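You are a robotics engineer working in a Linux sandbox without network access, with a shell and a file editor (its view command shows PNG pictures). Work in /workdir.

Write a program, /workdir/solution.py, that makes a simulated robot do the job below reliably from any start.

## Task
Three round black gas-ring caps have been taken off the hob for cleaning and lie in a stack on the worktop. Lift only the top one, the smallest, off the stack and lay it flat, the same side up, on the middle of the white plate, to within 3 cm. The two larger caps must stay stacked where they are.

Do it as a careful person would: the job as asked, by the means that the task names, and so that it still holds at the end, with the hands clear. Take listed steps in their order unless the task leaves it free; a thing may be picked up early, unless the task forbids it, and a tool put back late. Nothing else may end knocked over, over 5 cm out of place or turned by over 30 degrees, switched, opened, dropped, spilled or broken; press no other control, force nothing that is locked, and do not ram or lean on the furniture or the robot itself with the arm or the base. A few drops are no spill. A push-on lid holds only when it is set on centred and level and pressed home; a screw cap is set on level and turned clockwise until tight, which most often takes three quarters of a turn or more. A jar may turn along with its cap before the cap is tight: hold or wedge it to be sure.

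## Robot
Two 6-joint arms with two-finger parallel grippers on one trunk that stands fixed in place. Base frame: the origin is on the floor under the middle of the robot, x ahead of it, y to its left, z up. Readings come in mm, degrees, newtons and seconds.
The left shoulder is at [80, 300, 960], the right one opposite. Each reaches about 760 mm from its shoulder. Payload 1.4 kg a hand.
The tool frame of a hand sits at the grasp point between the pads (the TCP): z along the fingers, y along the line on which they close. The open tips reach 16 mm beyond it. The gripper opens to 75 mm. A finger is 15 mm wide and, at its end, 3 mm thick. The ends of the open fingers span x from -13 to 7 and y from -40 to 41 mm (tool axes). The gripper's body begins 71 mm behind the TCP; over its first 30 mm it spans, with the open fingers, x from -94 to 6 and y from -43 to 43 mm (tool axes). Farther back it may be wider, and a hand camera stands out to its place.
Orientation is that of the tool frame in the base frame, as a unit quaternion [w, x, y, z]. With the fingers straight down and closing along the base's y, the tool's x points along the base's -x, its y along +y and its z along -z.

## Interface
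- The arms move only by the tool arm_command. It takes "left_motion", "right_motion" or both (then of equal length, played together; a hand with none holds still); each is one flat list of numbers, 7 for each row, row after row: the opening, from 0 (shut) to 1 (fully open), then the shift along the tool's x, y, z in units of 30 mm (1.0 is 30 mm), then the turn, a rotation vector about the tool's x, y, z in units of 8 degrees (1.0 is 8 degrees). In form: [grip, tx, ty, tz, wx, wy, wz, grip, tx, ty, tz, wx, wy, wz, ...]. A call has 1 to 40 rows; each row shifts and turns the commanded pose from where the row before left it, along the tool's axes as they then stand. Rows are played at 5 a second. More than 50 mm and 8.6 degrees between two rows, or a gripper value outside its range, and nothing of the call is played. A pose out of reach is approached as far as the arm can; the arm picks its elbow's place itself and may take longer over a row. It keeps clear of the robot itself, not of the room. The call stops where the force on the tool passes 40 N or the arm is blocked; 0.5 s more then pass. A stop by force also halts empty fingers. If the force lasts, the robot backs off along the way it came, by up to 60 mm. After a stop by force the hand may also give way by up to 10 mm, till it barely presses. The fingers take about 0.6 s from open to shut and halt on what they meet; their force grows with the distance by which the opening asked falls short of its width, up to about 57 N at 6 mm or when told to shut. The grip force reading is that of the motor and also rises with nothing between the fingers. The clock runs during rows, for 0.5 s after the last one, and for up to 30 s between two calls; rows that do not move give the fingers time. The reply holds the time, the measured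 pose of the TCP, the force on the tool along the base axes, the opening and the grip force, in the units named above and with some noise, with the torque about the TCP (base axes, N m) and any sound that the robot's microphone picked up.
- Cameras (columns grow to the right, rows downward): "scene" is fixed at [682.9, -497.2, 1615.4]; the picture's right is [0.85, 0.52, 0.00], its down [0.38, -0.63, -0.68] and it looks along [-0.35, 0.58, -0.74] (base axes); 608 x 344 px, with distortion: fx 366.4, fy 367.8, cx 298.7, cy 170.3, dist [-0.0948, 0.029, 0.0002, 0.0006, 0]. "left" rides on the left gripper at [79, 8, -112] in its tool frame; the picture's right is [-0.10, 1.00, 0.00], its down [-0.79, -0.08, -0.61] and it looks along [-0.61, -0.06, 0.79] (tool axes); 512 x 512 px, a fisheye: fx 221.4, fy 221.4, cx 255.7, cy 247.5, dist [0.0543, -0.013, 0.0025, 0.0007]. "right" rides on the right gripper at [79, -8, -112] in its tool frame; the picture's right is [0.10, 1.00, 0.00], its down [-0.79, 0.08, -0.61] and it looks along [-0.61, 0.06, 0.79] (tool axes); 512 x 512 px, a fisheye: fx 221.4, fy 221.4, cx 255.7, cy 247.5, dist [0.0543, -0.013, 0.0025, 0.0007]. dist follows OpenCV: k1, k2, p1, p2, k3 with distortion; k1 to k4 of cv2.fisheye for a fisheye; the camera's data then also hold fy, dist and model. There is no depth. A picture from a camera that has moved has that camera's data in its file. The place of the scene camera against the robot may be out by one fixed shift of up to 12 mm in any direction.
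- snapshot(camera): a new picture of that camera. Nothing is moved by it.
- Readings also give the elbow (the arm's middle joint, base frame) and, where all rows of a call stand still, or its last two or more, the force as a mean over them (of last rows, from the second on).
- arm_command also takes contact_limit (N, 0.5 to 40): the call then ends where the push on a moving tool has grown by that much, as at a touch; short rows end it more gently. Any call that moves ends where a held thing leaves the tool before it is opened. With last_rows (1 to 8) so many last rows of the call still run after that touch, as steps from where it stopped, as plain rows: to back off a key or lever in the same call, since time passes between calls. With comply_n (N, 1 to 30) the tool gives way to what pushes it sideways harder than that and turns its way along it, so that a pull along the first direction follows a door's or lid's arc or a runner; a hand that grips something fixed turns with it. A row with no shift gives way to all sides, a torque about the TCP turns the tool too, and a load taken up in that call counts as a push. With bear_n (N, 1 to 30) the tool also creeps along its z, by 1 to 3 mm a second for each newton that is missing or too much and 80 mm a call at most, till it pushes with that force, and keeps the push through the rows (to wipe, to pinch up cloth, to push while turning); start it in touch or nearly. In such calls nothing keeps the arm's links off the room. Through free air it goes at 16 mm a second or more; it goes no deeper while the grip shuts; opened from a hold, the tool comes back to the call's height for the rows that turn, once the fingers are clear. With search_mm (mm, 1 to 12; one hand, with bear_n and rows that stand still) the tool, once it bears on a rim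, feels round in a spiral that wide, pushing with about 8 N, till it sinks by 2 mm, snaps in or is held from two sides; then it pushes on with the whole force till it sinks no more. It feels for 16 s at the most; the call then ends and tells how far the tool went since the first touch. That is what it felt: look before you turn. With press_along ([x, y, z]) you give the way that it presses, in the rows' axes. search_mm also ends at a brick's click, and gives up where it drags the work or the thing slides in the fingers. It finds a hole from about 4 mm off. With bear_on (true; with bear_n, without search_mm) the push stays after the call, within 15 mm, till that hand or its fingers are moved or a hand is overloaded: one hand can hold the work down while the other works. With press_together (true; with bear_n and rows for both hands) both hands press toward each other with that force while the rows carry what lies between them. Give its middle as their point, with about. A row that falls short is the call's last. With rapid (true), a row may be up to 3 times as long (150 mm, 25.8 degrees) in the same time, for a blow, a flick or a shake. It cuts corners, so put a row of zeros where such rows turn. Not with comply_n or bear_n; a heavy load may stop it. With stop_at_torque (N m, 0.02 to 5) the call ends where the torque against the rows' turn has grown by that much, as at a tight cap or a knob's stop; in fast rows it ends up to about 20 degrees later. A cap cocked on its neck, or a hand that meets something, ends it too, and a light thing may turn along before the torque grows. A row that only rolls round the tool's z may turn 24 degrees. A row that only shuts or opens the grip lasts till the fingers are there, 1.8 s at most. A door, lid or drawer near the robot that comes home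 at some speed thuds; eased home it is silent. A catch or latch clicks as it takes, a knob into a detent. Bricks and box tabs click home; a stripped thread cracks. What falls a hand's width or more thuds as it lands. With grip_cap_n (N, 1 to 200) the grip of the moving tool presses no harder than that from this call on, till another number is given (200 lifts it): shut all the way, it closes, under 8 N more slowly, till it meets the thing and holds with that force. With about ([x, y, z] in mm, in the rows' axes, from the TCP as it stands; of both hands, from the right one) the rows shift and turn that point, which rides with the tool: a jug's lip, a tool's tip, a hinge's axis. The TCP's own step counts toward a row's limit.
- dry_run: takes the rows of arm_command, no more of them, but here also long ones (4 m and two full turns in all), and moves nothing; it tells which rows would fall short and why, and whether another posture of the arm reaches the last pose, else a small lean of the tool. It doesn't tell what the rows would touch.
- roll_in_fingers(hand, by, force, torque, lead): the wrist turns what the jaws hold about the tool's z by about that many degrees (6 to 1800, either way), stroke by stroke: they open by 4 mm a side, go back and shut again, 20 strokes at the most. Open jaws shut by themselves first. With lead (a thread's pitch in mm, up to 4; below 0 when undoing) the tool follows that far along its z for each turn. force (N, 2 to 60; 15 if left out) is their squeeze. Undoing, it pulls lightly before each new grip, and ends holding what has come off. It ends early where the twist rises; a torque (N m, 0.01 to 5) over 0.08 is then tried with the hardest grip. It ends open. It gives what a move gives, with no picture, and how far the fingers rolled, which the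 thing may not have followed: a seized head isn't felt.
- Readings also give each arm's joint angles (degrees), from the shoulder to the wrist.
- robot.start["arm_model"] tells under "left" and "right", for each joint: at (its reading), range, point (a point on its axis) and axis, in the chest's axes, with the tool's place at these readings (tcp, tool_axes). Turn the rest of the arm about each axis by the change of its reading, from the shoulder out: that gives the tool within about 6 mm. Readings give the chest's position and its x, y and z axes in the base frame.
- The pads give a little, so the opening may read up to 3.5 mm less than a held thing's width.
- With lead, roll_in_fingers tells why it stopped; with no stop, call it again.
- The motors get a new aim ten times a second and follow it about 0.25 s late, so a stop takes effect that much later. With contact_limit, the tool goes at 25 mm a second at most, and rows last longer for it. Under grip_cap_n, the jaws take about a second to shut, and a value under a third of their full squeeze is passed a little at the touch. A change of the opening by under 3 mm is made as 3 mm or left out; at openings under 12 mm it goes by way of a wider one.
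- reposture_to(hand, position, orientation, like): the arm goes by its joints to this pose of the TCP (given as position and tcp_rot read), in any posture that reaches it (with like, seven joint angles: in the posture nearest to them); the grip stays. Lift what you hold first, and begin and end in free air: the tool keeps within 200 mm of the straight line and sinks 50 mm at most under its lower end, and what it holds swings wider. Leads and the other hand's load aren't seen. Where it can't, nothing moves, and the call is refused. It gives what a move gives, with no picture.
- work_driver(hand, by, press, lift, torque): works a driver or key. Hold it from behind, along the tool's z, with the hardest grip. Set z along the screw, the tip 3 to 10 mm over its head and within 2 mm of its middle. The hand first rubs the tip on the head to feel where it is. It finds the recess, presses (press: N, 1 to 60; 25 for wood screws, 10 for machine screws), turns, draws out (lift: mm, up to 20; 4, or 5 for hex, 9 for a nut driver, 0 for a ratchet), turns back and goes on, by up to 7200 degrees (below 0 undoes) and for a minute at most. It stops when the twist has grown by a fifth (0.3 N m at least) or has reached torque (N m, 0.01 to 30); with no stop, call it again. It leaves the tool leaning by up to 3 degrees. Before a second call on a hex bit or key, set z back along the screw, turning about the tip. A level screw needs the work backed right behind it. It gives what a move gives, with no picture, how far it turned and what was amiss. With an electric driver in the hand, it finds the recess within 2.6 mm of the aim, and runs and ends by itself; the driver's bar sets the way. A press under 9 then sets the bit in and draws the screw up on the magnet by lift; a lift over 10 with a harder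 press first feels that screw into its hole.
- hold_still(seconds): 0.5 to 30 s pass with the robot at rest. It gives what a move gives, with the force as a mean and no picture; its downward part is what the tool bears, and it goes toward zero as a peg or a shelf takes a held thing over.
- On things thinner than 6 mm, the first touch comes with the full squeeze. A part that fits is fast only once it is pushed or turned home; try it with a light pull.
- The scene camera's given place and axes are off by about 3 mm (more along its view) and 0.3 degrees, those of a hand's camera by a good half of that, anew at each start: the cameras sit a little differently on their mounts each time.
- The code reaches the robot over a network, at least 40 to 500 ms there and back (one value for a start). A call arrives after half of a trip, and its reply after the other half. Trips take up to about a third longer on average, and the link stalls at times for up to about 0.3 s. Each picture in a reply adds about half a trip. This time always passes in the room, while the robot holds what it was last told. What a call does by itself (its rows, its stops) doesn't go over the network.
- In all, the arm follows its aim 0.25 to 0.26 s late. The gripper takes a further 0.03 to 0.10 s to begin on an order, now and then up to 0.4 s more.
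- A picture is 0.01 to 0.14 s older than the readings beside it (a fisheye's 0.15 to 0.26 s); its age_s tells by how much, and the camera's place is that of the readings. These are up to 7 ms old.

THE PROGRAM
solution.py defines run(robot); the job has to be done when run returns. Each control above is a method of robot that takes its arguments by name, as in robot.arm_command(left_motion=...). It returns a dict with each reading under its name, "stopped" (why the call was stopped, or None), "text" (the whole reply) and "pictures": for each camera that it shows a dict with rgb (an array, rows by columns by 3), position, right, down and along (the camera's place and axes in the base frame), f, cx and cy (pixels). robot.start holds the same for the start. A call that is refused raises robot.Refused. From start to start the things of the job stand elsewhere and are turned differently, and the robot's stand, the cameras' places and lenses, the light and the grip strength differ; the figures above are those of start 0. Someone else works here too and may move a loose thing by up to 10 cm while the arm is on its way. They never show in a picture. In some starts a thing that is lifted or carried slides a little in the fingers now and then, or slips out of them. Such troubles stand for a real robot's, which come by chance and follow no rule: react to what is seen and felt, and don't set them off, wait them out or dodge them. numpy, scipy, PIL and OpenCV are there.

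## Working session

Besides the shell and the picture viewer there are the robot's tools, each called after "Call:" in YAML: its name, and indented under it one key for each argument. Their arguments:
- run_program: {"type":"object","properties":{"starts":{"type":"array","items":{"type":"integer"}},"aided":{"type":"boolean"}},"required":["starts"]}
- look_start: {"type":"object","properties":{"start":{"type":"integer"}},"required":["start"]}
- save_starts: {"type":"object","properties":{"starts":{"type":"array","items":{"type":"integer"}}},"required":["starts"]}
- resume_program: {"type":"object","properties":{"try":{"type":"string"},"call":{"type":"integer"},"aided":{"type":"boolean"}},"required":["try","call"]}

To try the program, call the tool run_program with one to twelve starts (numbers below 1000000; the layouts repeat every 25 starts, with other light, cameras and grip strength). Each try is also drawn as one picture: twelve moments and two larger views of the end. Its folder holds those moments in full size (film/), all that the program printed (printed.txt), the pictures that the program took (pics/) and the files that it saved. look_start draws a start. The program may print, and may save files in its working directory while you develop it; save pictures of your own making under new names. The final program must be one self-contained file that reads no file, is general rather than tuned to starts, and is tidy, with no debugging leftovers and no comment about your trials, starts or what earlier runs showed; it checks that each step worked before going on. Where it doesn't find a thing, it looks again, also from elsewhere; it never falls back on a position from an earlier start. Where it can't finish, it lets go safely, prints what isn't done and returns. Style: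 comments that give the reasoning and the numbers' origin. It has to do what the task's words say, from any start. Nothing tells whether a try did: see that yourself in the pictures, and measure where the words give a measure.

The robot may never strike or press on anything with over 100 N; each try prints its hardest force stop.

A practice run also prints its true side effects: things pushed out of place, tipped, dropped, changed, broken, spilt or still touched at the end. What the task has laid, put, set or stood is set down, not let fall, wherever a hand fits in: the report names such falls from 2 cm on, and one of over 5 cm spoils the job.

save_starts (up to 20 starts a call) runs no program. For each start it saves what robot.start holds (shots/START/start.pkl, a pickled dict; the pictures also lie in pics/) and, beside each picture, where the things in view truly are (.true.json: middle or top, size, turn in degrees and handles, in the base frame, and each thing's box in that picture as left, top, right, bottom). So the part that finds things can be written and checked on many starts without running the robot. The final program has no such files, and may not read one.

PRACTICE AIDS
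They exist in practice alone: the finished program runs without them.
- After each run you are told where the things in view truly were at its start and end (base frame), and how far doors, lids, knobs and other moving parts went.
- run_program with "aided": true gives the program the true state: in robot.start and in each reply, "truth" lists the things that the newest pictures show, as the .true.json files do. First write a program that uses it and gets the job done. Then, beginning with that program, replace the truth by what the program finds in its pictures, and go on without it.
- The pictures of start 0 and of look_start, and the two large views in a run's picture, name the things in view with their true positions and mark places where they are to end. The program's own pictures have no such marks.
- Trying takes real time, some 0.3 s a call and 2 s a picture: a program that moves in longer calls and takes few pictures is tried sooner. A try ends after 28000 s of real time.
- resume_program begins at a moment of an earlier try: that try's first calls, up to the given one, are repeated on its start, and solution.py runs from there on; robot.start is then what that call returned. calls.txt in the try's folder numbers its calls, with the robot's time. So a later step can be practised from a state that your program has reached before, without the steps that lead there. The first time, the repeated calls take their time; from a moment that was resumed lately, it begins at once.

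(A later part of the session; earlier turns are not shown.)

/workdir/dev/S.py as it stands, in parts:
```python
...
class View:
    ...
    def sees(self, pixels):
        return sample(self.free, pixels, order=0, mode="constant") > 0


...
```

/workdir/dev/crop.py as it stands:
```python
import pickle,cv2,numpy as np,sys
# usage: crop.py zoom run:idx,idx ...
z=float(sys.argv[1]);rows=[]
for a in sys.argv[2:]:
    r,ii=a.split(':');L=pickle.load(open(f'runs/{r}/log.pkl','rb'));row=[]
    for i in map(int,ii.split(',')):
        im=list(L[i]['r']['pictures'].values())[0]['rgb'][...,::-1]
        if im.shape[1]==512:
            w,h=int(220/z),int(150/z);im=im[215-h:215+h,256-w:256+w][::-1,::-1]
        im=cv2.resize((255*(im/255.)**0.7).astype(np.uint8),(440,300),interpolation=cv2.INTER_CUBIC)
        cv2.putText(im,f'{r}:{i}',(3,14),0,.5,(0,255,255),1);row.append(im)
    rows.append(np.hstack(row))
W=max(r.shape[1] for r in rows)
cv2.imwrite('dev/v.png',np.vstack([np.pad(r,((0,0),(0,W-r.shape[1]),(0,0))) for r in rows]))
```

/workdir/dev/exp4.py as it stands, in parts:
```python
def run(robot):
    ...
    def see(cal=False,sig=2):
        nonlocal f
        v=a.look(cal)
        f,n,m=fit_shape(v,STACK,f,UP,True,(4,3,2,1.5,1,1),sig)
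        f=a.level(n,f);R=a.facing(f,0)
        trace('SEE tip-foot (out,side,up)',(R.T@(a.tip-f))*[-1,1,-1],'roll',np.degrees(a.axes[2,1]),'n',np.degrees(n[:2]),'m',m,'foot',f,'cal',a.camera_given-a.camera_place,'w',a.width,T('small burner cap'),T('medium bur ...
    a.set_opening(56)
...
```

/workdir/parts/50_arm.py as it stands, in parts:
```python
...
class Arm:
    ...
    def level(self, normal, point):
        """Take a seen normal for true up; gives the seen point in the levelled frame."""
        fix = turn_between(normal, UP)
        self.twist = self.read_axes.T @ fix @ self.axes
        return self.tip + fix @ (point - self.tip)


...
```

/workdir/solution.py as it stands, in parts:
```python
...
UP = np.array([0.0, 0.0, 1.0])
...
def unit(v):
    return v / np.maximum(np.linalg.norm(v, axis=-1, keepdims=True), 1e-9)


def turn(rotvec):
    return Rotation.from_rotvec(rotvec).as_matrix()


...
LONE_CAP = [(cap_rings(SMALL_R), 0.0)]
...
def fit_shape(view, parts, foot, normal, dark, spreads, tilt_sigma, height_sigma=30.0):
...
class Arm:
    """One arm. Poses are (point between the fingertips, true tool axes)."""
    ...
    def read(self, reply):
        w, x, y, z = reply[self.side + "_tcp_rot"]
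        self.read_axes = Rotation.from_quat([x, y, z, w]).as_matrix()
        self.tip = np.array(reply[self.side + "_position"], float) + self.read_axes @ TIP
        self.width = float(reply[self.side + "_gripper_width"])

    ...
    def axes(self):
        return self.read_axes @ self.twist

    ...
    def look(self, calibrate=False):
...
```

Call:
run_program:
  starts: [0,3,4]
  aided: true

```text
start 0: the program ran to its end; ended at 34 s after 22 calls; force stops 0; side effects: small burner cap was let fall 3 cm into its place; picture: runs/006_start0/film.png
truly, at the start (base frame, mm): small burner cap middle [470.0, 254.0, 914.0], turned -90.0 degrees; side plate middle [472.0, -56.0, 910.0], turned -32.0 degrees; oven mode dial middle [337.0, 205.0, 806.0], turned to 0.0 degrees (shut 0.0, open 270.0); large burner cap middle [470.0, 254.0, 903.0], turned -90.0 degrees; medium burner cap middle [470.0, 254.0, 908.0], turned -90.0 degrees; oven temperature dial middle [337.0, -135.0, 806.0], turned to 0.0 degrees (shut 0.0, open 260.0); top kitchen unit drawer middle [597.0, -542.0, 778.0], slid to 0.0 (shut 0.0, open 475.0); front left knob middle [677.0, 155.0, 916.0], turned to 0.0 degrees (shut 0.0, open 160.0); whisk middle [645.0, 540.0, 927.0], turned 86.0 degrees; front right knob middle [677.0, -85.0, 916.0], turned to 0.0 degrees (shut 0.0, open 160.0); back left knob middle [677.0, 75.0, 916.0], turned to 0.0 degrees (shut 0.0, open 160.0)
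truly, at the end (base frame, mm): small burner cap middle [470.0, 182.0, 903.0], turned -98.0 degrees; side plate middle [472.0, -56.0, 910.0], turned -32.0 degrees; medium burner cap middle [470.0, 254.0, 908.0], turned -90.0 degrees; large burner cap middle [470.0, 254.0, 903.0], turned -90.0 degrees; oven temperature dial middle [337.0, -135.0, 806.0], turned to 0.0 degrees (shut 0.0, open 260.0); oven mode dial middle [337.0, 205.0, 806.0], turned to 0.0 degrees (shut 0.0, open 270.0); front left knob middle [677.0, 155.0, 916.0], turned to 0.0 degrees (shut 0.0, open 160.0); back left knob middle [677.0, 75.0, 916.0], turned to 0.0 degrees (shut 0.0, open 160.0); back right knob middle [677.0, -5.0, 916.0], turned to 0.0 degrees (shut 0.0, open 160.0); front right knob middle [677.0, -85.0, 916.0], turned to 0.0 degrees (shut 0.0, open 160.0); whisk middle [645.0, 540.0, 927.0], turned 86.0 degrees; measuring jug middle [775.0, 435.0, 972.0], turned 60.0 degrees; top kitchen unit drawer middle [597.0, -542.0, 778.0], slid to 0.0 (shut 0.0, open 475.0)
truly, parts that move: oven mode dial turns from 0 (shut) to 270 (open) degrees: 0 at the start, 0 to 0 on the way, 0 at the end; oven temperature dial turns from 0 (shut) to 260 (open) degrees: 0 at the start, 0 to 0 on the way, 0 at the end; top kitchen unit drawer slides from 0 (shut) to 475 (open) mm: 0 at the start, 0 to 0 on the way, 0 at the end; front left knob turns from 0 (shut) to 160 (open) degrees: 0 at the start, 0 to 0 on the way, 0 at the end; front right knob turns from 0 (shut) to 160 (open) degrees: 0 at the start, 0 to 0 on the way, 0 at the end; back left knob turns from 0 (shut) to 160 (open) degrees: 0 at the start, 0 to 0 on the way, 0 at the end; back right knob turns from 0 (shut) to 160 (open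) degrees: 0 at the start, 0 to 0 on the way, 0 at the end

start 3: the program ran to its end; ended at 48 s after 28 calls; force stops 0; side effects: small burner cap was let fall 3 cm into its place; picture: runs/006_start3/film.png
truly, at the start (base frame, mm): small burner cap middle [520.0, 248.0, 914.0], turned -90.0 degrees; side plate middle [589.0, -83.0, 910.0], turned 2.0 degrees; oven mode dial middle [387.0, 255.0, 806.0], turned to 0.0 degrees (shut 0.0, open 270.0); large burner cap middle [520.0, 248.0, 903.0], turned -90.0 degrees; medium burner cap middle [520.0, 248.0, 908.0], turned -90.0 degrees; oven temperature dial middle [387.0, -85.0, 806.0], turned to 0.0 degrees (shut 0.0, open 260.0); top kitchen unit drawer middle [647.0, -492.0, 778.0], slid to 0.0 (shut 0.0, open 475.0); front left knob middle [727.0, 205.0, 916.0], turned to 0.0 degrees (shut 0.0, open 160.0); oven door middle [416.0, 85.0, 520.0], turned to -0.0 degrees (shut 0.0, open 88.0)
truly, at the end (base frame, mm): small burner cap middle [510.0, 167.0, 903.0], turned -96.0 degrees; side plate middle [589.0, -83.0, 910.0], turned 2.0 degrees; medium burner cap middle [520.0, 248.0, 908.0], turned -90.0 degrees; large burner cap middle [520.0, 248.0, 903.0], turned -90.0 degrees; oven mode dial middle [387.0, 255.0, 806.0], turned to 0.0 degrees (shut 0.0, open 270.0); back left knob middle [727.0, 125.0, 916.0], turned to 0.0 degrees (shut 0.0, open 160.0); front left knob middle [727.0, 205.0, 916.0], turned to 0.0 degrees (shut 0.0, open 160.0); oven temperature dial middle [387.0, -85.0, 806.0], turned to 0.0 degrees (shut 0.0, open 260.0); back right knob middle [727.0, 45.0, 916.0], turned to 0.0 degrees (shut 0.0, open 160.0); front right knob middle [727.0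, -35.0, 916.0], turned to 0.0 degrees (shut 0.0, open 160.0); top kitchen unit drawer middle [647.0, -492.0, 778.0], slid to 0.0 (shut 0.0, open 475.0); golden pancake middle [899.0, -41.0, 960.0]; whisk middle [695.0, 590.0, 927.0], turned 86.0 degrees; oven door middle [416.0, 85.0, 520.0], turned to -0.0 degrees (shut 0.0, open 88.0)
truly, parts that move: oven mode dial turns from 0 (shut) to 270 (open) degrees: 0 at the start, 0 to 0 on the way, 0 at the end; oven temperature dial turns from 0 (shut) to 260 (open) degrees: 0 at the start, 0 to 0 on the way, 0 at the end; top kitchen unit drawer slides from 0 (shut) to 475 (open) mm: 0 at the start, 0 to 0 on the way, 0 at the end; front left knob turns from 0 (shut) to 160 (open) degrees: 0 at the start, 0 to 0 on the way, 0 at the end; oven door turns from 0 (shut) to 88 (open) degrees: -0 at the start, -0 to -0 on the way, -0 at the end; back left knob turns from 0 (shut) to 160 (open) degrees: 0 at the start, 0 to 0 on the way, 0 at the end; back right knob turns from 0 (shut) to 160 (open) degrees: 0 at the start, 0 to 0 on the way, 0 at the end; front right knob turns from 0 (shut) to 160 (open) degrees: 0 at the start, 0 to 0 on the way, 0 at the end

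start 4: the program ran to its end; ended at 146 s after 91 calls; force stops 0; side effects: burner cap front left doesn't lie flat; picture: runs/006_start4/film.png
truly, at the start (base frame, mm): small burner cap middle [470.0, -57.0, 914.0], turned -90.0 degrees; side plate middle [469.0, -387.0, 910.0], turned -73.0 degrees; oven mode dial middle [337.0, 205.0, 806.0], turned to 0.0 degrees (shut 0.0, open 270.0); oven temperature dial middle [337.0, -135.0, 806.0], turned to 0.0 degrees (shut 0.0, open 260.0); large burner cap middle [470.0, -57.0, 903.0], turned -90.0 degrees; medium burner cap middle [470.0, -57.0, 908.0], turned -90.0 degrees; top kitchen unit drawer middle [597.0, -542.0, 778.0], slid to 0.0 (shut 0.0, open 475.0); front left knob middle [677.0, 155.0, 916.0], turned to 0.0 degrees (shut 0.0, open 160.0); whisk middle [645.0, 540.0, 927.0], turned 86.0 degrees; front right knob middle [677.0, -85.0, 916.0], turned to 0.0 degrees (shut 0.0, open 160.0); back left knob middle [677.0, 75.0, 916.0], turned to 0.0 degrees (shut 0.0, open 160.0)
truly, at the end (base frame, mm): small burner cap middle [494.0, -106.0, 906.0], turned -120.0 degrees; side plate middle [469.0, -387.0, 910.0], turned -73.0 degrees; medium burner cap middle [459.0, -42.0, 908.0], turned -85.0 degrees; large burner cap middle [470.0, -57.0, 903.0], turned -90.0 degrees; oven mode dial middle [337.0, 205.0, 806.0], turned to 0.0 degrees (shut 0.0, open 270.0); oven temperature dial middle [337.0, -135.0, 806.0], turned to 0.0 degrees (shut 0.0, open 260.0); front right knob middle [677.0, -85.0, 916.0], turned to 0.0 degrees (shut 0.0, open 160.0); back right knob middle [677.0, -5.0, 916.0], turned to 0.0 degrees (shut 0.0, open 160.0); back left knob middle [677.0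, 75.0, 916.0], turned to 0.0 degrees (shut 0.0, open 160.0); front left knob middle [677.0, 155.0, 916.0], turned to 0.0 degrees (shut 0.0, open 160.0); golden pancake middle [849.0, -91.0, 960.0]; whisk middle [645.0, 540.0, 927.0], turned 86.0 degrees; frying pan middle [942.0, -107.0, 977.0], turned -4.0 degrees; oven door middle [366.0, 35.0, 520.0], turned to -0.0 degrees (shut 0.0, open 88.0)
truly, parts that move: oven mode dial turns from 0 (shut) to 270 (open) degrees: 0 at the start, 0 to 0 on the way, 0 at the end; oven temperature dial turns from 0 (shut) to 260 (open) degrees: 0 at the start, 0 to 0 on the way, 0 at the end; top kitchen unit drawer slides from 0 (shut) to 475 (open) mm: 0 at the start, 0 to 0 on the way, 0 at the end; front left knob turns from 0 (shut) to 160 (open) degrees: 0 at the start, 0 to 0 on the way, 0 at the end; front right knob turns from 0 (shut) to 160 (open) degrees: 0 at the start, 0 to 0 on the way, 0 at the end; back left knob turns from 0 (shut) to 160 (open) degrees: 0 at the start, 0 to 0 on the way, 0 at the end; back right knob turns from 0 (shut) to 160 (open) degrees: 0 at the start, 0 to 0 on the way, 0 at the end; oven door turns from 0 (shut) to 88 (open) degrees: -0 at the start, -0 to -0 on the way, -0 at the end
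```

```bash
cd /workdir; for s in 0 3 4; do echo == $s; grep -E 'HELD|STOP|NOTE' runs/006_start$s/trace.txt | tr -s ' '|cut -c1-110; done
```

```text
== 0
[22] STOPPED stopped in row 22 (left hand): the held thing left the tool; the commanded pose is now the measur
== 3
[23] HELD 15 38.60 [ 6.51 -1.26 -2.72] [-0.71 -0.01] 0.91 45.00 13.50 0
[25] HELD 15 42.10 [ 2.69 -0.31 -1.9 ] [-1.06 -0.96] 0.92 45.00 13.40 0
[27] HELD 15 45.60 [ 5. -1.62 -2.36] [-0.74 0.43] 0.88 45.00 13.70 1
[28] STOPPED stopped in row 8 (left hand): the held thing left the tool; the commanded pose is now the measure
== 4
[23] HELD 15 34.90 [ 0.45 0.12 -1.63] [-0.51 -0.18] 0.97 45.20 15.40 0
[25] HELD 15 38.20 [ 0.36 0.2 -1.59] [-0.63 0.38] 0.97 45.20 15.90 0
[27] HELD 15 41.20 [ 0.29 0.17 -1.56] [-0.76 0. ] 0.97 45.20 15.10 1
[29] HELD 15 44.50 [ 0.74 0.28 -1.9 ] [-0.34 0.38] 0.97 45.20 15.90 0
[31] HELD 15 47.80 [ 0.49 0.12 -1.67] [-0.47 -0.24] 0.97 45.20 15.20 0
[48] STOPPED stopped in row 3 (right hand): the held thing left the tool; the commanded pose is now the measur
[50] HELD 30 78.10 [-4.47 0.39 1.17] [-1.06 1.22] 0.20 0.00 43.20 0
[52] HELD 30 81.50 [ 0.02 0.53 -0.38] [-1.01 -0.79] 0.18 0.00 43.90 0
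[54] HELD 30 84.80 [ 0.73 -1.08 -2.56] [ 0.95 -4.31] 0.20 0.00 43.40 0
[56] HELD 30 88.00 [-8. 1.32 6.98] [-1.57 0.72] 0.20 0.00 43.70 0
[58] HELD 30 91.10 [ 2.85 -1.57 -3.27] [0.66 0.55] 0.16 0.00 44.10 0
[77] HELD 200 121.70 [-3.13 -0.6 2.02] [-0.24 -0.18] 0.19 0.00 44.30 9
[79] HELD 200 124.90 [ 5.92 1.32 -6.8 ] [1.04 3. ] 0.24 0.00 43.40 9
[81] HELD 200 128.20 [ 0.55 -1.55 -2.19] [-0.86 -0.17] 0.16 0.00 44.30 9
[83] HELD 200 131.20 [-0.04 1.29 -0.98] [-1.2 -1.76] 0.21 0.00 43.40 9
[85] HELD 200 134.50 [ 2.75 0.32 -2.28] [ 0.5 -4.78] 0.18 0.00 44.00 9
```

```bash
cd /workdir; f(){ grep -E 'SEE' runs/006_start$1/trace.txt | sed -e 's/tip-foot (out,side,up)//; s/ n \[[^]]*\]//; s/foot \[[^]]*\] cal \[[^]]*\]//' | tr -s ' ' | sed -n "$2"; }; f 0 '6,7p'; f 3 '6,7p'; f 4 '6,13p'; python3 - <<'E'
import pickle
for s,rg in ((0,range(19,23)),(4,range(45,50))):
    L=pickle.load(open(f'/workdir/runs/006_start{s}/log.pkl','rb'));sd='right' if s==4 else 'left'
    print([(i,L[i]['r']['time_s'],L[i]['r'][sd+'_gripper_width'],L[i]['r'][sd+'_grip_force'],L[i]['r'][sd+'_position'][2]) for i in rg if 'time_s' in L[i]['r']])
E
python3 dev/crop.py 3.2 006_start3:18,23,25,27 006_start4:18,23,45,50
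```

```text
[16] SEE [ 0.42 0.04 13.23] roll -0.21 m 0.90 w 55.90 [470. 254. 914.] [470. 254. 908.]
[18] SEE [ 0.61 0.22 12.79] roll -0.00 m 0.91 w 55.90 [470. 254. 914.] [470. 254. 908.]
[16] SEE [ 1.1 -0.93 14.01] roll -0.18 m 0.93 w 56.10 [520. 248. 914.] [520. 248. 908.]
[18] SEE [-0.11 -0.41 12.23] roll -0.11 m 0.93 w 56.10 [520. 248. 914.] [520. 248. 908.]
[16] SEE [ 0.12 0.53 13.49] roll 0.12 m 0.94 w 56.00 [470. -57. 914.] [470. -57. 908.]
[18] SEE [ 0.88 0.45 11.81] roll 0.04 m 0.94 w 56.00 [470. -57. 914.] [470. -57. 908.]
[37] SEE [ 1.18 -0.66 25. ] roll 0.10 m 0.95 w 58.20 [469. -59. 914.] [469. -56. 908.]
[39] SEE [ 0.55 0.01 17.7 ] roll -0.26 m 0.94 w 58.20 [469. -59. 914.] [469. -56. 908.]
[41] SEE [-0.2 0.7 14.42] roll 0.06 m 0.94 w 58.20 [469. -59. 914.] [469. -56. 908.]
[43] SEE [ 0.76 0.71 14.17] roll 0.09 m 0.94 w 58.20 [469. -59. 914.] [469. -56. 908.]
[45] SEE [ 1.09 0.61 13.6 ] roll 0.04 m 0.94 w 58.20 [469. -59. 914.] [469. -56. 908.]
[64] SEE [ 1.05 0.9 24.14] roll 0.23 m 0.82 w 57.70 [479. -78. 914.] [466. -56. 908.]
[(19, 24.7, 45.3, 15.1, 920.9), (20, 25.9, 45.3, 15.2, 920.9), (21, 28.7, 45.3, 15.6, 944.4), (22, 33.8, 34.5, 0.0, 946.4)]
[(46, 68.1, 44.1, 27.9, 934.4), (47, 69.3, 44.1, 27.2, 934.4), (48, 71.0, 9.4, 0.0, 941.8), (49, 78.1, 0.0, 43.2, 963.0)]
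```

View /workdir/dev/v.png

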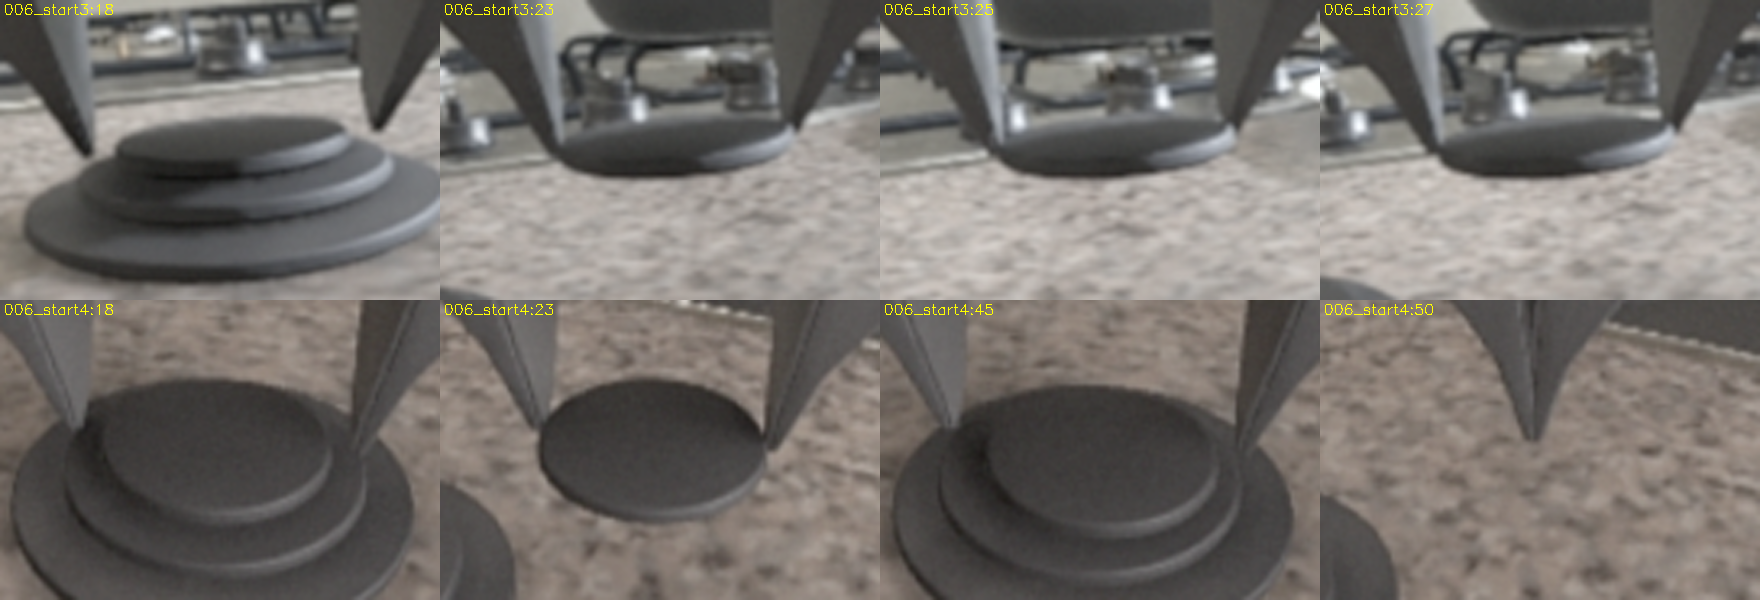

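```bash
cd /workdir; cat > dev/creep.py <<'E'
import sys; sys.path.insert(0,'dev'); sys.path.insert(0,'.')
import pickle
from solution import *
class Fake:
    def __init__(s,L): s.L=L;s.start=L[0]['r'];s.i=0
    def snapshot(s,camera): return s.L[s.i]['r']
for run,side,lean,ii in (('005_start0','left',31,(36,38,40)),('005_start3','left',50,(36,)),('006_start3','left',50,(23,25,27)),('005_start4','right',25,(36,38,40,42,44,46,48,52))):
    L=pickle.load(open(f'runs/{run}/log.pkl','rb'));F=Fake(L);a=Arm(F,side)
    for i in (3,6,8): F.i=i;a.read(L[i-1]['r']);a.look(True)
    for i in ii:
        F.i=i;a.read(L[i-1]['r']);v=a.look();R=a.axes@turn([0,-np.radians(lean),0]).T
        p,n,m=fit_shape(v,LONE_CAP,a.tip-UP,-R[:,2],True,(3,2,1.5,1,1),8)
        d=unit(p-v.position);p2=p-d*((p-a.tip)@R[:,0])/(d@R[:,0])
        print(run,i,L[i-1]['r']['time_s'],(R.T@(p-a.tip))*[-1,1,-1],'z at x=0 %.2f'%(-(p2-a.tip)@R[:,2]),'pitch,roll',np.degrees((R.T@n)[:2]),round(m,2))
E
python3 dev/creep.py
```

```text
005_start0 36 39.5 [ 3.39 -0.48 -2.96] z at x=0 -1.04 pitch,roll [-1.03 -0.87] 0.89
005_start0 38 47.5 [ 3.4  -0.24 -2.65] z at x=0 -0.73 pitch,roll [-1.26 -0.27] 0.97
005_start0 40 49.9 [ 3.49 -0.24 -2.77] z at x=0 -0.79 pitch,roll [-1.15 -0.26] 0.97
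005_start3 36 44.2 [ 2.91 -1.32 -1.62] z at x=0 -1.04 pitch,roll [-0.43 -0.  ] 0.89
006_start3 23 38.6 [ 6.82 -1.38 -2.79] z at x=0 -1.42 pitch,roll [-0.7   0.06] 0.92
006_start3 25 42.1 [ 2.89 -0.29 -1.94] z at x=0 -1.36 pitch,roll [-1.03 -0.98] 0.92
006_start3 27 45.6 [ 5.05 -1.91 -2.43] z at x=0 -1.42 pitch,roll [-0.91  0.68] 0.93
005_start4 36 37.2 [ 2.61  1.14 -1.31] z at x=0 0.54 pitch,roll [-4.1   2.48] 0.77
005_start4 38 45.4 [ 1.44  0.26 -1.72] z at x=0 -0.69 pitch,roll [-0.77  0.31] 0.98
005_start4 40 47.7 [ 1.13  0.31 -1.59] z at x=0 -0.78 pitch,roll [-0.71  0.58] 0.98
005_start4 42 49.4 [ 0.89  0.33 -1.52] z at x=0 -0.88 pitch,roll [-0.56  0.68] 0.96
005_start4 44 50.9 [ 0.87  0.32 -1.53] z at x=0 -0.90 pitch,roll [-0.45  0.48] 0.95
005_start4 46 52.4 [ 0.79  0.31 -1.47] z at x=0 -0.91 pitch,roll [-0.55  0.51] 0.95
005_start4 48 53.8 [ 0.74  0.34 -1.4 ] z at x=0 -0.86 pitch,roll [-0.73  0.75] 0.97
005_start4 52 56.7 [ 0.75  0.34 -1.4 ] z at x=0 -0.86 pitch,roll [-0.84  0.68] 0.97
```

```bash
cd /workdir; cat > parts/10_geom.py <<'E'
"""Lift the smallest burner cap off its stack and lay it on the middle of the plate.

The scene camera tells roughly where things are. The cap's rim is under 4 mm high,
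while the arm's readings are out by a centimetre and several degrees, so the hand is
steered by its own camera: the outline of a round thing of known size gives both its
place and true level. The last millimetres are felt. The cap is carried low, and if
it gets away it is found and taken up again from where it lies.

Lengths are in mm and angles in degrees, in the base frame, unless said otherwise.
"""
from collections import namedtuple

import cv2
import numpy as np
from scipy import ndimage
from scipy.spatial.transform import Rotation

# ---------------------------------------------------------------- the things

UP = np.array([0.0, 0.0, 1.0])
WORKTOP_Z = 900.0          # standard height; each hand zeroes itself on what it sees
SMALL_R, MEDIUM_R, LARGE_R, CAP_H = 23.5, 31.5, 42.5, 5.5
PLATE_R, PLATE_H = 100.0, 20.0
PLATE_DISH = ([0.0, 62.0, PLATE_R], [6.2, 6.2, PLATE_H])   # inside: radii, heights

# A round thing: rings of (radius, height) for each convex part, the circle that stands
# for it in a coarse search, and whether it is darker than what lies round it.
Shape = namedtuple("Shape", "parts radius height dark")
# Where a thing is: the middle of its underside, its axis, the share of its outline seen.
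Pose = namedtuple("Pose", "foot normal match")


def cap_rings(radius, base=0.0):
    """A cap has an upright rim, a rounded edge and a low dome."""
    return [(radius, base), (radius, base + 2.6), (radius - 1.2, base + 3.8),
            (0.6 * radius, base + 4.9), (0.1 * radius, base + CAP_H)]


CAP = Shape([cap_rings(SMALL_R)], SMALL_R, 2.0, True)
TWO_CAPS = Shape([cap_rings(LARGE_R), cap_rings(MEDIUM_R, CAP_H)], LARGE_R, 2.0, True)
THREE_CAPS = Shape(TWO_CAPS.parts + [cap_rings(SMALL_R, 2 * CAP_H)], LARGE_R, 2.0, True)
PLATE = Shape([[(PLATE_R, PLATE_H - 1.5), (PLATE_R - 1.0, PLATE_H)]], PLATE_R, PLATE_H, False)

# ---------------------------------------------------------------- the gripper

FULL_OPENING = 75.0
# Midway between the fingers' lowest corners when the hand leans outward (tool frame).
TIP = np.array([6.0, 0.0, 16.0])
# A finger's outline as its camera sees it: tool x, distance outside the opening, tool z.
FINGER = np.array([[6, 15.2, -30], [6, 7.35, -11], [6, 2.7, 15],
                   [6, 0.3, 15], [-7.3, 0.3, 15], [-30, 0.3, -15.5]])
FINGER_SAMPLES = (10, 14, 3, 6, 14)


class Setback(Exception):
    """A step did not work; the job goes on from a new look."""


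class Hopeless(Exception):
    """The job can't be finished."""


# ---------------------------------------------------------------- geometry

def unit(v):
    return v / np.maximum(np.linalg.norm(v, axis=-1, keepdims=True), 1e-9)


def turn(rotvec):
    return Rotation.from_rotvec(rotvec).as_matrix()


def turn_between(a, b):
    """The least rotation from the unit vector a to b (or to each of many b)."""
    axis = np.cross(a, b)
    return turn(unit(axis) * np.arctan2(np.linalg.norm(axis, axis=-1), b @ a)[..., None])


def tilt_of(normal):
    return np.degrees(np.arccos(np.clip(normal[2], -1, 1)))


def flat_distance(a, b):
    return np.linalg.norm((a - b)[..., :2], axis=-1)


def over(point, height=0.0):
    """The place at this height above the worktop, straight over or under a point."""
    return np.array([point[0], point[1], WORKTOP_Z + height])


def circle(count):
    angles = np.linspace(0, 2 * np.pi, count, endpoint=False)
    return np.c_[np.cos(angles), np.sin(angles), np.zeros(count)]


def grid(middle, reach_x, reach_y, step):
    x, y = np.meshgrid(np.arange(-reach_x, reach_x + 1e-6, step),
                       np.arange(-reach_y, reach_y + 1e-6, step), indexing="ij")
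    return over(middle) + np.stack([x, y, np.zeros_like(x)], -1)


def tool_axes(heading, lean):
    """Fingers leaning from straight down toward the heading, their two tips level."""
    return Rotation.from_euler("ZY", [heading, 180 - lean], degrees=True).as_matrix()


def stack_height(radius):
    """Top of the two larger caps at a distance from their middle."""
    return CAP_H * (1.0 * (radius <= LARGE_R) + (radius <= MEDIUM_R))


def plate_height(radius):
    return np.interp(radius, *PLATE_DISH, right=0.0)


def resting_table(height_at):
    """Height and outward tilt of the small cap by its distance from a round thing's
    middle: it settles at the tilt that brings its own middle lowest."""
    distances = np.arange(0.0, PLATE_R + SMALL_R + 3)
    tilts = np.radians(sorted(range(-30, 41), key=abs))[:, None]
    disc = SMALL_R * np.vstack([circle(16), np.outer(np.linspace(-1, 1, 48), [1, 0, 0])])
    radii = np.hypot(distances[:, None, None] + disc[:, 0] * np.cos(tilts), disc[:, 1])
    heights = (height_at(radii) + disc[:, 0] * np.sin(tilts)).max(axis=2)
    return heights.min(axis=1), tilts[heights.argmin(axis=1), 0]


ON_STACK, ON_PLATE = resting_table(stack_height), resting_table(plate_height)


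E
cat > parts/20_view.py <<'E'
# ---------------------------------------------------------------- pictures

# The worktop is browner than caps and plate in sun and shade alike, so a step in
# log(red / blue) counts for this many times a step in log(brightness).
WARMTH_WEIGHT = 2.0


class View:
    """A picture with its camera model and a mask of the pixels that show the room."""

    def __init__(self, picture):
        self.position = np.array(picture["position"], float)
        self.axes = np.array([picture[k] for k in ("right", "down", "along")], float).T
        self.focal = np.array([picture["f"], picture.get("fy", picture["f"])])
        self.centre = np.array([picture["cx"], picture["cy"]])
        self.dist = np.r_[picture.get("dist", []), np.zeros(5)]
        self.fisheye = picture.get("model") == "fisheye"
        rgb = cv2.GaussianBlur(np.asarray(picture["rgb"], np.float32), (0, 0), 0.6) + 10
        self.grey = rgb.mean(axis=2)
        self.warmth = WARMTH_WEIGHT * cv2.GaussianBlur(np.log(rgb[..., 0] / rgb[..., 2]), (0, 0), 0.7)
        self.tone = np.log(cv2.GaussianBlur(self.grey, (0, 0), 1.0))
        self.free = np.ones(self.grey.shape, np.uint8)
        if self.fisheye:               # black outside the lens's circle
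            rows, cols = np.indices(self.grey.shape)
            self.free[np.hypot(cols - self.centre[0], rows - self.centre[1]) > 0.49 * cols.max()] = 0

    def project(self, points):
        x, y, z = np.moveaxis((points - self.position) @ self.axes, -1, 0)
        k = self.dist
        if self.fisheye:
            r = np.maximum(np.hypot(x, y), 1e-9)
            t = np.arctan2(r, z)
            s = t * (1 + t**2 * (k[0] + t**2 * (k[1] + t**2 * (k[2] + t**2 * k[3])))) / r
            u, v = s * x, s * y
        else:
            x, y = x / np.maximum(z, 1.0), y / np.maximum(z, 1.0)
            r2 = np.minimum(x * x + y * y, 2.0)    # the polynomial folds back far outside
            s = 1 + r2 * (k[0] + r2 * (k[1] + r2 * k[4]))
            u = s * x + 2 * k[2] * x * y + k[3] * (r2 + 2 * x * x)
            v = s * y + 2 * k[3] * x * y + k[2] * (r2 + 2 * y * y)
        return np.stack([u, v], -1) * self.focal + self.centre

    def sees(self, pixels):
        return sample(self.free, pixels, order=0, mode="constant") > 0

    def cover(self, points, margin):
        """Mask of the pixels behind a convex body, widened by a margin in pixels."""
        mask = np.zeros_like(self.free)
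        hull = cv2.convexHull(np.clip(self.project(points), -1e4, 1e4).round().astype(np.int32))
        cv2.fillConvexPoly(mask, hull, 1)
        return cv2.dilate(mask, np.ones((2 * margin + 1, 2 * margin + 1), np.uint8))

    def without(self, points, margin):
        """The same view, blind to a convex body."""
        other = copy.copy(self)
        other.free = self.free & ~self.cover(points, margin)
        return other


def sample(image, pixels, order=1, mode="nearest"):
    return ndimage.map_coordinates(image, [pixels[..., 1], pixels[..., 0]], order=order, mode=mode)


def outward(view, points, tangents):
    """Pixels of outline points and the outline's outward normals in the picture."""
    pixels = view.project(points)
    along = unit(view.project(points + tangents) - pixels)
    return pixels, np.stack([-along[..., 1], along[..., 0]], -1)


def edge_offsets(view, pixels, normals, spread, dark):
    """For each outline point: how many pixels farther out the edge lies, how clear it
    is (0 to 1) and whether that place is in sight. It is sought within about spread."""
    span = np.ceil(3 * spread + 3)
    steps = np.arange(-span, span + 0.1, 0.5)
    lines = pixels[:, None] + normals[:, None] * steps[:, None]
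    # Averaging along the outline wipes out the worktop's speckle.
    grey = ndimage.uniform_filter1d(sample(view.grey, lines), 5, axis=0)
    warmth = ndimage.uniform_filter1d(sample(view.warmth, lines), 5, axis=0)
    rise = np.gradient(grey, 0.5, axis=1) / ndimage.uniform_filter1d(grey, 13, axis=1)
    edge = np.maximum((rise if dark else -rise) + np.gradient(warmth, 0.5, axis=1), 0)
    likely = edge * np.exp(-0.5 * (steps / spread) ** 2)
    best = steps[likely.argmax(axis=1)]
    peak = edge**2 * np.exp(-0.5 * ((steps - best[:, None]) / 1.2) ** 2) + 1e-12
    offsets = (peak * steps).sum(axis=1) / peak.sum(axis=1)
    strength = likely.max(axis=1) ** 2
    seen = view.sees(pixels) & view.sees(pixels + normals * offsets[:, None])
    return offsets, seen * strength / (strength + 0.05**2), seen    # 5 % a pixel: half clear


E
sed -i 's/^from collections import namedtuple/import copy\nfrom collections import namedtuple/' parts/10_geom.py
cat > parts/30_fit.py <<'E'
# ---------------------------------------------------------------- finding round things

def body_points(rings, foot, normal):
    points = np.vstack([radius * circle(72) + height * UP for radius, height in rings])
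    return foot + points @ turn_between(UP, normal).T


def silhouette(view, rings, foot, normal):
    """Points, about two pixels apart, and tangents round one convex part."""
    body = body_points(rings, foot, normal)
    # A fisheye bends the outline, but it is convex in a pinhole view aimed at the thing.
    rays = unit(body - view.position)
    rays = rays @ turn_between(UP, unit(rays.mean(axis=0)))
    flat = 1e3 * rays[:, :2] / np.maximum(rays[:, 2:], 0.05)
    hull = cv2.convexHull(flat.astype(np.float32), clockwise=True, returnPoints=False)[:, 0]
    loop = body[np.r_[hull, hull[0]]]
    run = np.r_[0, np.cumsum(np.linalg.norm(np.diff(view.project(loop), axis=0), axis=1))]
    at = np.linspace(0, run[-1], int(np.clip(run[-1] / 2, 40, 200)), endpoint=False)
    points = np.stack([np.interp(at, run, c) for c in loop.T], -1)
    return points, unit(np.roll(points, -1, 0) - np.roll(points, 1, 0))


def outline(view, shape, foot, normal):
    """Points and tangents of a shape's outer outline: what no other part lies behind."""
    loops = [silhouette(view, rings, foot, normal) for rings in shape.parts]
    pixels = [view.project(points).astype(np.float32) for points, _ in loops]
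    keep = [np.array([all(cv2.pointPolygonTest(other, pixel, True) < -0.5
                          for other in pixels if other is not own) for pixel in own.tolist()])
            for own in pixels]
    return [np.vstack([loop[i][k] for loop, k in zip(loops, keep)]) for i in (0, 1)]


def fit_shape(view, shape, foot, normal, doubt):
    """Pull a shape's outline onto the picture's edges, from coarse to fine.

    doubt tells how far the guess may be out: sideways, in height, and in tilt.
    """
    def pose(state):                   # the tilt is kept as a slope in per cent
        return state[:3], unit(np.r_[state[3:], 100.0])

    sideways, height, tilt = doubt
    state = guess = np.r_[foot, 100 * normal[:2] / normal[2]]
    prior = np.diag(1 / np.array([50, 50, height, 1.75 * tilt, 1.75 * tilt]) ** 2)
    widest = np.clip(0.6 * sideways * view.focal[0] / np.linalg.norm(foot - view.position), 1.5, 14)
    for spread in [*np.geomspace(widest, 1, int(3 + 3 * np.log(widest))), 1]:
        foot, normal = pose(state)
        points, tangents = outline(view, shape, foot, normal)
        if len(points) < 20:
            return Pose(foot, normal, 0.0)
        pixels, normals = outward(view, points, tangents)
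        offsets, clear, seen = edge_offsets(view, pixels, normals, spread, shape.dark)
        slopes = np.zeros((len(points), 5))
        for i, step in enumerate(0.1 * np.eye(5)):
            new_foot, new_normal = pose(state + step)
            moved = new_foot + (points - foot) @ turn_between(normal, new_normal).T
            slopes[:, i] = ((view.project(moved) - pixels) * normals).sum(axis=1) / 0.1
        change = np.zeros(5)
        for _ in range(4):             # least squares that discounts stray edges
            miss = offsets - slopes @ change
            weights = clear / (1 + (miss / (0.6 * spread)) ** 2) / (3 * spread**2)
            change = np.linalg.solve(slopes.T @ (slopes * weights[:, None]) + prior,
                                     slopes.T @ (weights * offsets) + prior @ (guess - state))
        state = state + change
    # Up to 40 % of the outline may be hidden without counting against the match.
    match = (clear * (np.abs(miss) < 1.0)).sum() / max(seen.sum(), 0.6 * len(seen))
    return Pose(*pose(state), match)


def rim_points(shape, feet, normals, scale, count=32):
    """A shape's circle, scaled, at each of many poses."""
    ring = scale * shape.radius * circle(count) + shape.height * UP
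    return feet[:, None] + np.einsum("nij,kj->nki", turn_between(UP, normals), ring)


def step_outward(view, inner, outer, dark):
    """How much (-1 to 1) pairs of pixels look like a thing and the ground round it."""
    tone = sample(view.tone, outer) - sample(view.tone, inner)
    warmth = sample(view.warmth, outer) - sample(view.warmth, inner)
    return np.tanh(((tone if dark else -tone) + warmth) / 0.25) * (view.sees(inner) & view.sees(outer))


def best_places(scores, count):
    """Flat indices of the highest peaks of a map of scores."""
    peaks = np.flatnonzero((scores == ndimage.maximum_filter(scores, 5)) & (scores > 0.25))
    return peaks[np.argsort(-scores.ravel()[peaks])][:count]


def looks_right(view, shape, pose):
    """Caps and plate are plain inside, and darker or lighter than the ground round them."""
    def tones(scales):
        pixels = np.array([view.project(rim_points(shape, pose.foot[None], pose.normal[None], s, 48)[0])
                           for s in scales])
        return sample(view.tone, pixels), view.sees(pixels)

    (inside, seen), (around, seen_around) = tones([0.2, 0.4, 0.6, 0.8]), tones([1.25, 1.45])
    if seen.mean() < 0.4 or seen_around.mean() < 0.25:
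        return False
    lighter = np.median(inside[seen]) - np.percentile(around[seen_around], 65 if shape.dark else 25)
    rough = np.percentile(np.abs(inside - np.roll(inside, 2, axis=1))[seen], 70)
    looks_right.last = (lighter, rough, seen.mean()) #DEV
    return (lighter < -0.12 and rough < 0.08) if shape.dark else (lighter > 0.1 and rough < 0.04)


def find_shape(view, shape, places, doubt, normals=None, tries=4):
    """The best fit of a shape among a grid of places, or None if none is convincing."""
    feet = places.reshape(-1, 3)
    normals = np.tile(UP, (len(feet), 1)) if normals is None else normals.reshape(-1, 3)
    # Doubt about the camera's height and tilt is doubt about the thing's size.
    slack = min(0.3, 5 / shape.radius + 0.04 * doubt[2] + doubt[1] / max(view.position[2] - WORKTOP_Z, 1))
    inner, outer = (view.project(rim_points(shape, feet, normals, 1 + s)) for s in (-slack, slack))
    scores = step_outward(view, inner, outer, shape.dark).mean(axis=1)
    tones = sample(view.tone, inner)
    scores -= 2 * np.median(np.abs(tones - np.roll(tones, 1, axis=1)), axis=1)
    doubt = (slack * shape.radius, *doubt[1:])
    fits = [fit_shape(view, shape, feet[i], normals[i], doubt)
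            for i in best_places(scores.reshape(places.shape[:-1]), tries)]
    find_shape.last = [(p, looks_right(view, shape, p), getattr(looks_right, "last", None)) for p in fits] #DEV
    fits = [pose for pose in fits if pose.match > 0.5 and looks_right(view, shape, pose)]
    return max(fits, key=lambda pose: pose.match, default=None)


E
cat parts/10_geom.py parts/20_view.py parts/30_fit.py > dev/S.py
cat > dev/scene_test.py <<'E'
import sys; sys.path.insert(0,'dev')
import pickle,json,time,glob
from S import *
np.set_printoptions(suppress=True,linewidth=200,precision=2)
ss=sorted(int(p.split('/')[1]) for p in glob.glob('shots/*'))
for name,shape,step in (('large burner cap',THREE_CAPS,5),('side plate',PLATE,6)):
  good=[];bad=[];t0=time.time()
  for s in ss:
    st=pickle.load(open(f'shots/{s}/start.pkl','rb'));T={}
    for k in (s,s%25):
      for c in ('left','right','scene'):
        for t in json.load(open(f'shots/{k}/pics/000_{c}.true.json'))['things']: T[t['name']]=np.array(t['centre'])
    v=View(st['pictures']['scene'])
    p=find_shape(v,shape,grid([540,0],180,560,step),(0,8,.5),tries=6)
    if p is None or flat_distance(p.foot,T[name])>35: print(s,name,'MISS' if p is None else ('WRONG',p),[(round(q.match,2),np.array(l)) for q,ok,l in find_shape.last if flat_distance(q.foot,T[name])<35])
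    else: good+=[(flat_distance(p.foot,T[name]),p.foot[2],p.match,*l) for q,ok,l in find_shape.last if q is p]
    bad+=[(q.match,s,*q.foot[:2],*l) for q,ok,l in find_shape.last if ok and flat_distance(q.foot,T[name])>35]
  print(name,len(good),len(ss),'t',(time.time()-t0)/len(ss));print(np.percentile(good,[0,10,50,90,100],axis=0)*[1,1,1,1,10,1]);print(np.array(sorted(bad)[::-1][:5]))
E
python3 dev/scene_test.py
```

```text
7 large burner cap ('WRONG', Pose(foot=array([ 503.77, -526.94,  900.54]), normal=array([-0., -0.,  1.]), match=np.float64(0.7693681737662592))) [(np.float64(0.94), array([-0.44,  0.09,  1.  ]))]
9 large burner cap ('WRONG', Pose(foot=array([ 429.  , -458.57,  900.29]), normal=array([-0.,  0.,  1.]), match=np.float64(0.7591840861752936))) [(np.float64(0.56), array([-0.71,  0.12,  1.  ]))]
19 large burner cap ('WRONG', Pose(foot=array([ 467.62, -127.08,  899.43]), normal=array([ 0., -0.,  1.]), match=np.float64(0.6941134661229118))) []
22 large burner cap MISS [(np.float64(0.94), array([-0.45,  0.08,  1.  ]))]
29 large burner cap ('WRONG', Pose(foot=array([ 363.83, -307.15,  900.1 ]), normal=array([-0., -0.,  1.]), match=np.float64(0.6232702448202385))) [(np.float64(0.53), array([-0.74,  0.11,  1.  ]))]
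34 large burner cap ('WRONG', Pose(foot=array([ 374.13, -292.52,  898.94]), normal=array([ 0., -0.,  1.]), match=np.float64(0.5514311644238077))) [(np.float64(0.83), array([-0.64,  0.13,  1.  ]))]
large burner cap 34 40 t 0.25203863978385926
[[  2.12 897.38   0.61  -0.78   0.12   1.  ]
 [  3.18 898.28   0.94  -0.67   0.17   1.  ]
 [ 10.92 899.06   0.97  -0.59   0.26   1.  ]
 [ 20.21 900.92   0.98  -0.49   0.61   1.  ]
 [ 30.83 903.94   0.98  -0.32   0.78   1.  ]]
[[   0.81   26.    343.25  342.96   -0.36    0.06    1.  ]
 [   0.77    7.    503.77 -526.94   -1.08    0.04    1.  ]
 [   0.76    9.    429.   -458.57   -1.03    0.03    1.  ]
 [   0.76   26.    342.67  306.74   -0.48    0.06    1.  ]
 [   0.74    7.    395.05  270.9    -0.82    0.06    1.  ]]
4 side plate MISS [(np.float64(0.47), array([1.18, 0.01, 1.  ]))]
9 side plate MISS [(np.float64(0.51), array([1.2 , 0.05, 1.  ]))]
29 side plate MISS [(np.float64(0.21), array([1.12, 0.01, 1.  ])), (np.float64(0.45), array([1.1 , 0.01, 1.  ]))]
side plate 37 40 t 0.1805158495903015
[[  2.14 901.24   0.58   0.43   0.04   1.  ]
 [  3.72 903.92   0.68   0.54   0.05   1.  ]
 [  6.6  909.08   0.98   0.71   0.08   1.  ]
 [  9.81 915.04   0.99   0.94   0.17   1.  ]
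 [ 14.27 917.4    0.99   1.39   0.32   1.  ]]
[[   0.54   19.    508.34 -416.66    1.04    0.01    1.  ]
 [   0.43    8.    414.41  561.7     0.94    0.03    1.  ]
 [   0.4    37.    371.66  -70.27    0.87    0.02    1.  ]
 [   0.35   14.    475.56  267.23    0.48    0.04    1.  ]
 [   0.35   20.    599.96  -53.78    0.83    0.03    1.  ]]
```

Call:
save_starts:
  starts: [40,41,42,43,44,45,46,47,48,49,50,51,52,53,54,55,56,57,58,59]

```text
shots/40: start.pkl, pics/000_scene.true.json, pics/000_right.true.json, pics/000_left.true.json
shots/41: start.pkl, pics/000_scene.true.json, pics/000_right.true.json, pics/000_left.true.json
shots/42: start.pkl, pics/000_scene.true.json, pics/000_right.true.json, pics/000_left.true.json
shots/43: start.pkl, pics/000_scene.true.json, pics/000_right.true.json, pics/000_left.true.json
shots/44: start.pkl, pics/000_scene.true.json, pics/000_right.true.json, pics/000_left.true.json
shots/45: start.pkl, pics/000_scene.true.json, pics/000_right.true.json, pics/000_left.true.json
shots/46: start.pkl, pics/000_scene.true.json, pics/000_right.true.json, pics/000_left.true.json
shots/47: start.pkl, pics/000_scene.true.json, pics/000_right.true.json, pics/000_left.true.json
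shots/48: start.pkl, pics/000_scene.true.json, pics/000_right.true.json, pics/000_left.true.json
shots/49: start.pkl, pics/000_scene.true.json, pics/000_right.true.json, pics/000_left.true.json
shots/50: start.pkl, pics/000_scene.true.json, pics/000_right.true.json, pics/000_left.true.json
shots/51: start.pkl, pics/000_scene.true.json, pics/000_right.true.json, pics/000_left.true.json
shots/52: start.pkl, pics/000_scene.true.json, pics/000_right.true.json, pics/000_left.true.json
shots/53: start.pkl, pics/000_scene.true.json, pics/000_right.true.json, pics/000_left.true.json
shots/54: start.pkl, pics/000_scene.true.json, pics/000_right.true.json, pics/000_left.true.json
shots/55: start.pkl, pics/000_scene.true.json, pics/000_right.true.json, pics/000_left.true.json
shots/56: start.pkl, pics/000_scene.true.json, pics/000_right.true.json, pics/000_left.true.json
shots/57: start.pkl, pics/000_scene.true.json, pics/000_right.true.json, pics/000_left.true.json
shots/58: start.pkl, pics/000_scene.true.json, pics/000_right.true.json, pics/000_left.true.json
shots/59: start.pkl, pics/000_scene.true.json, pics/000_right.true.json, pics/000_left.true.json
```

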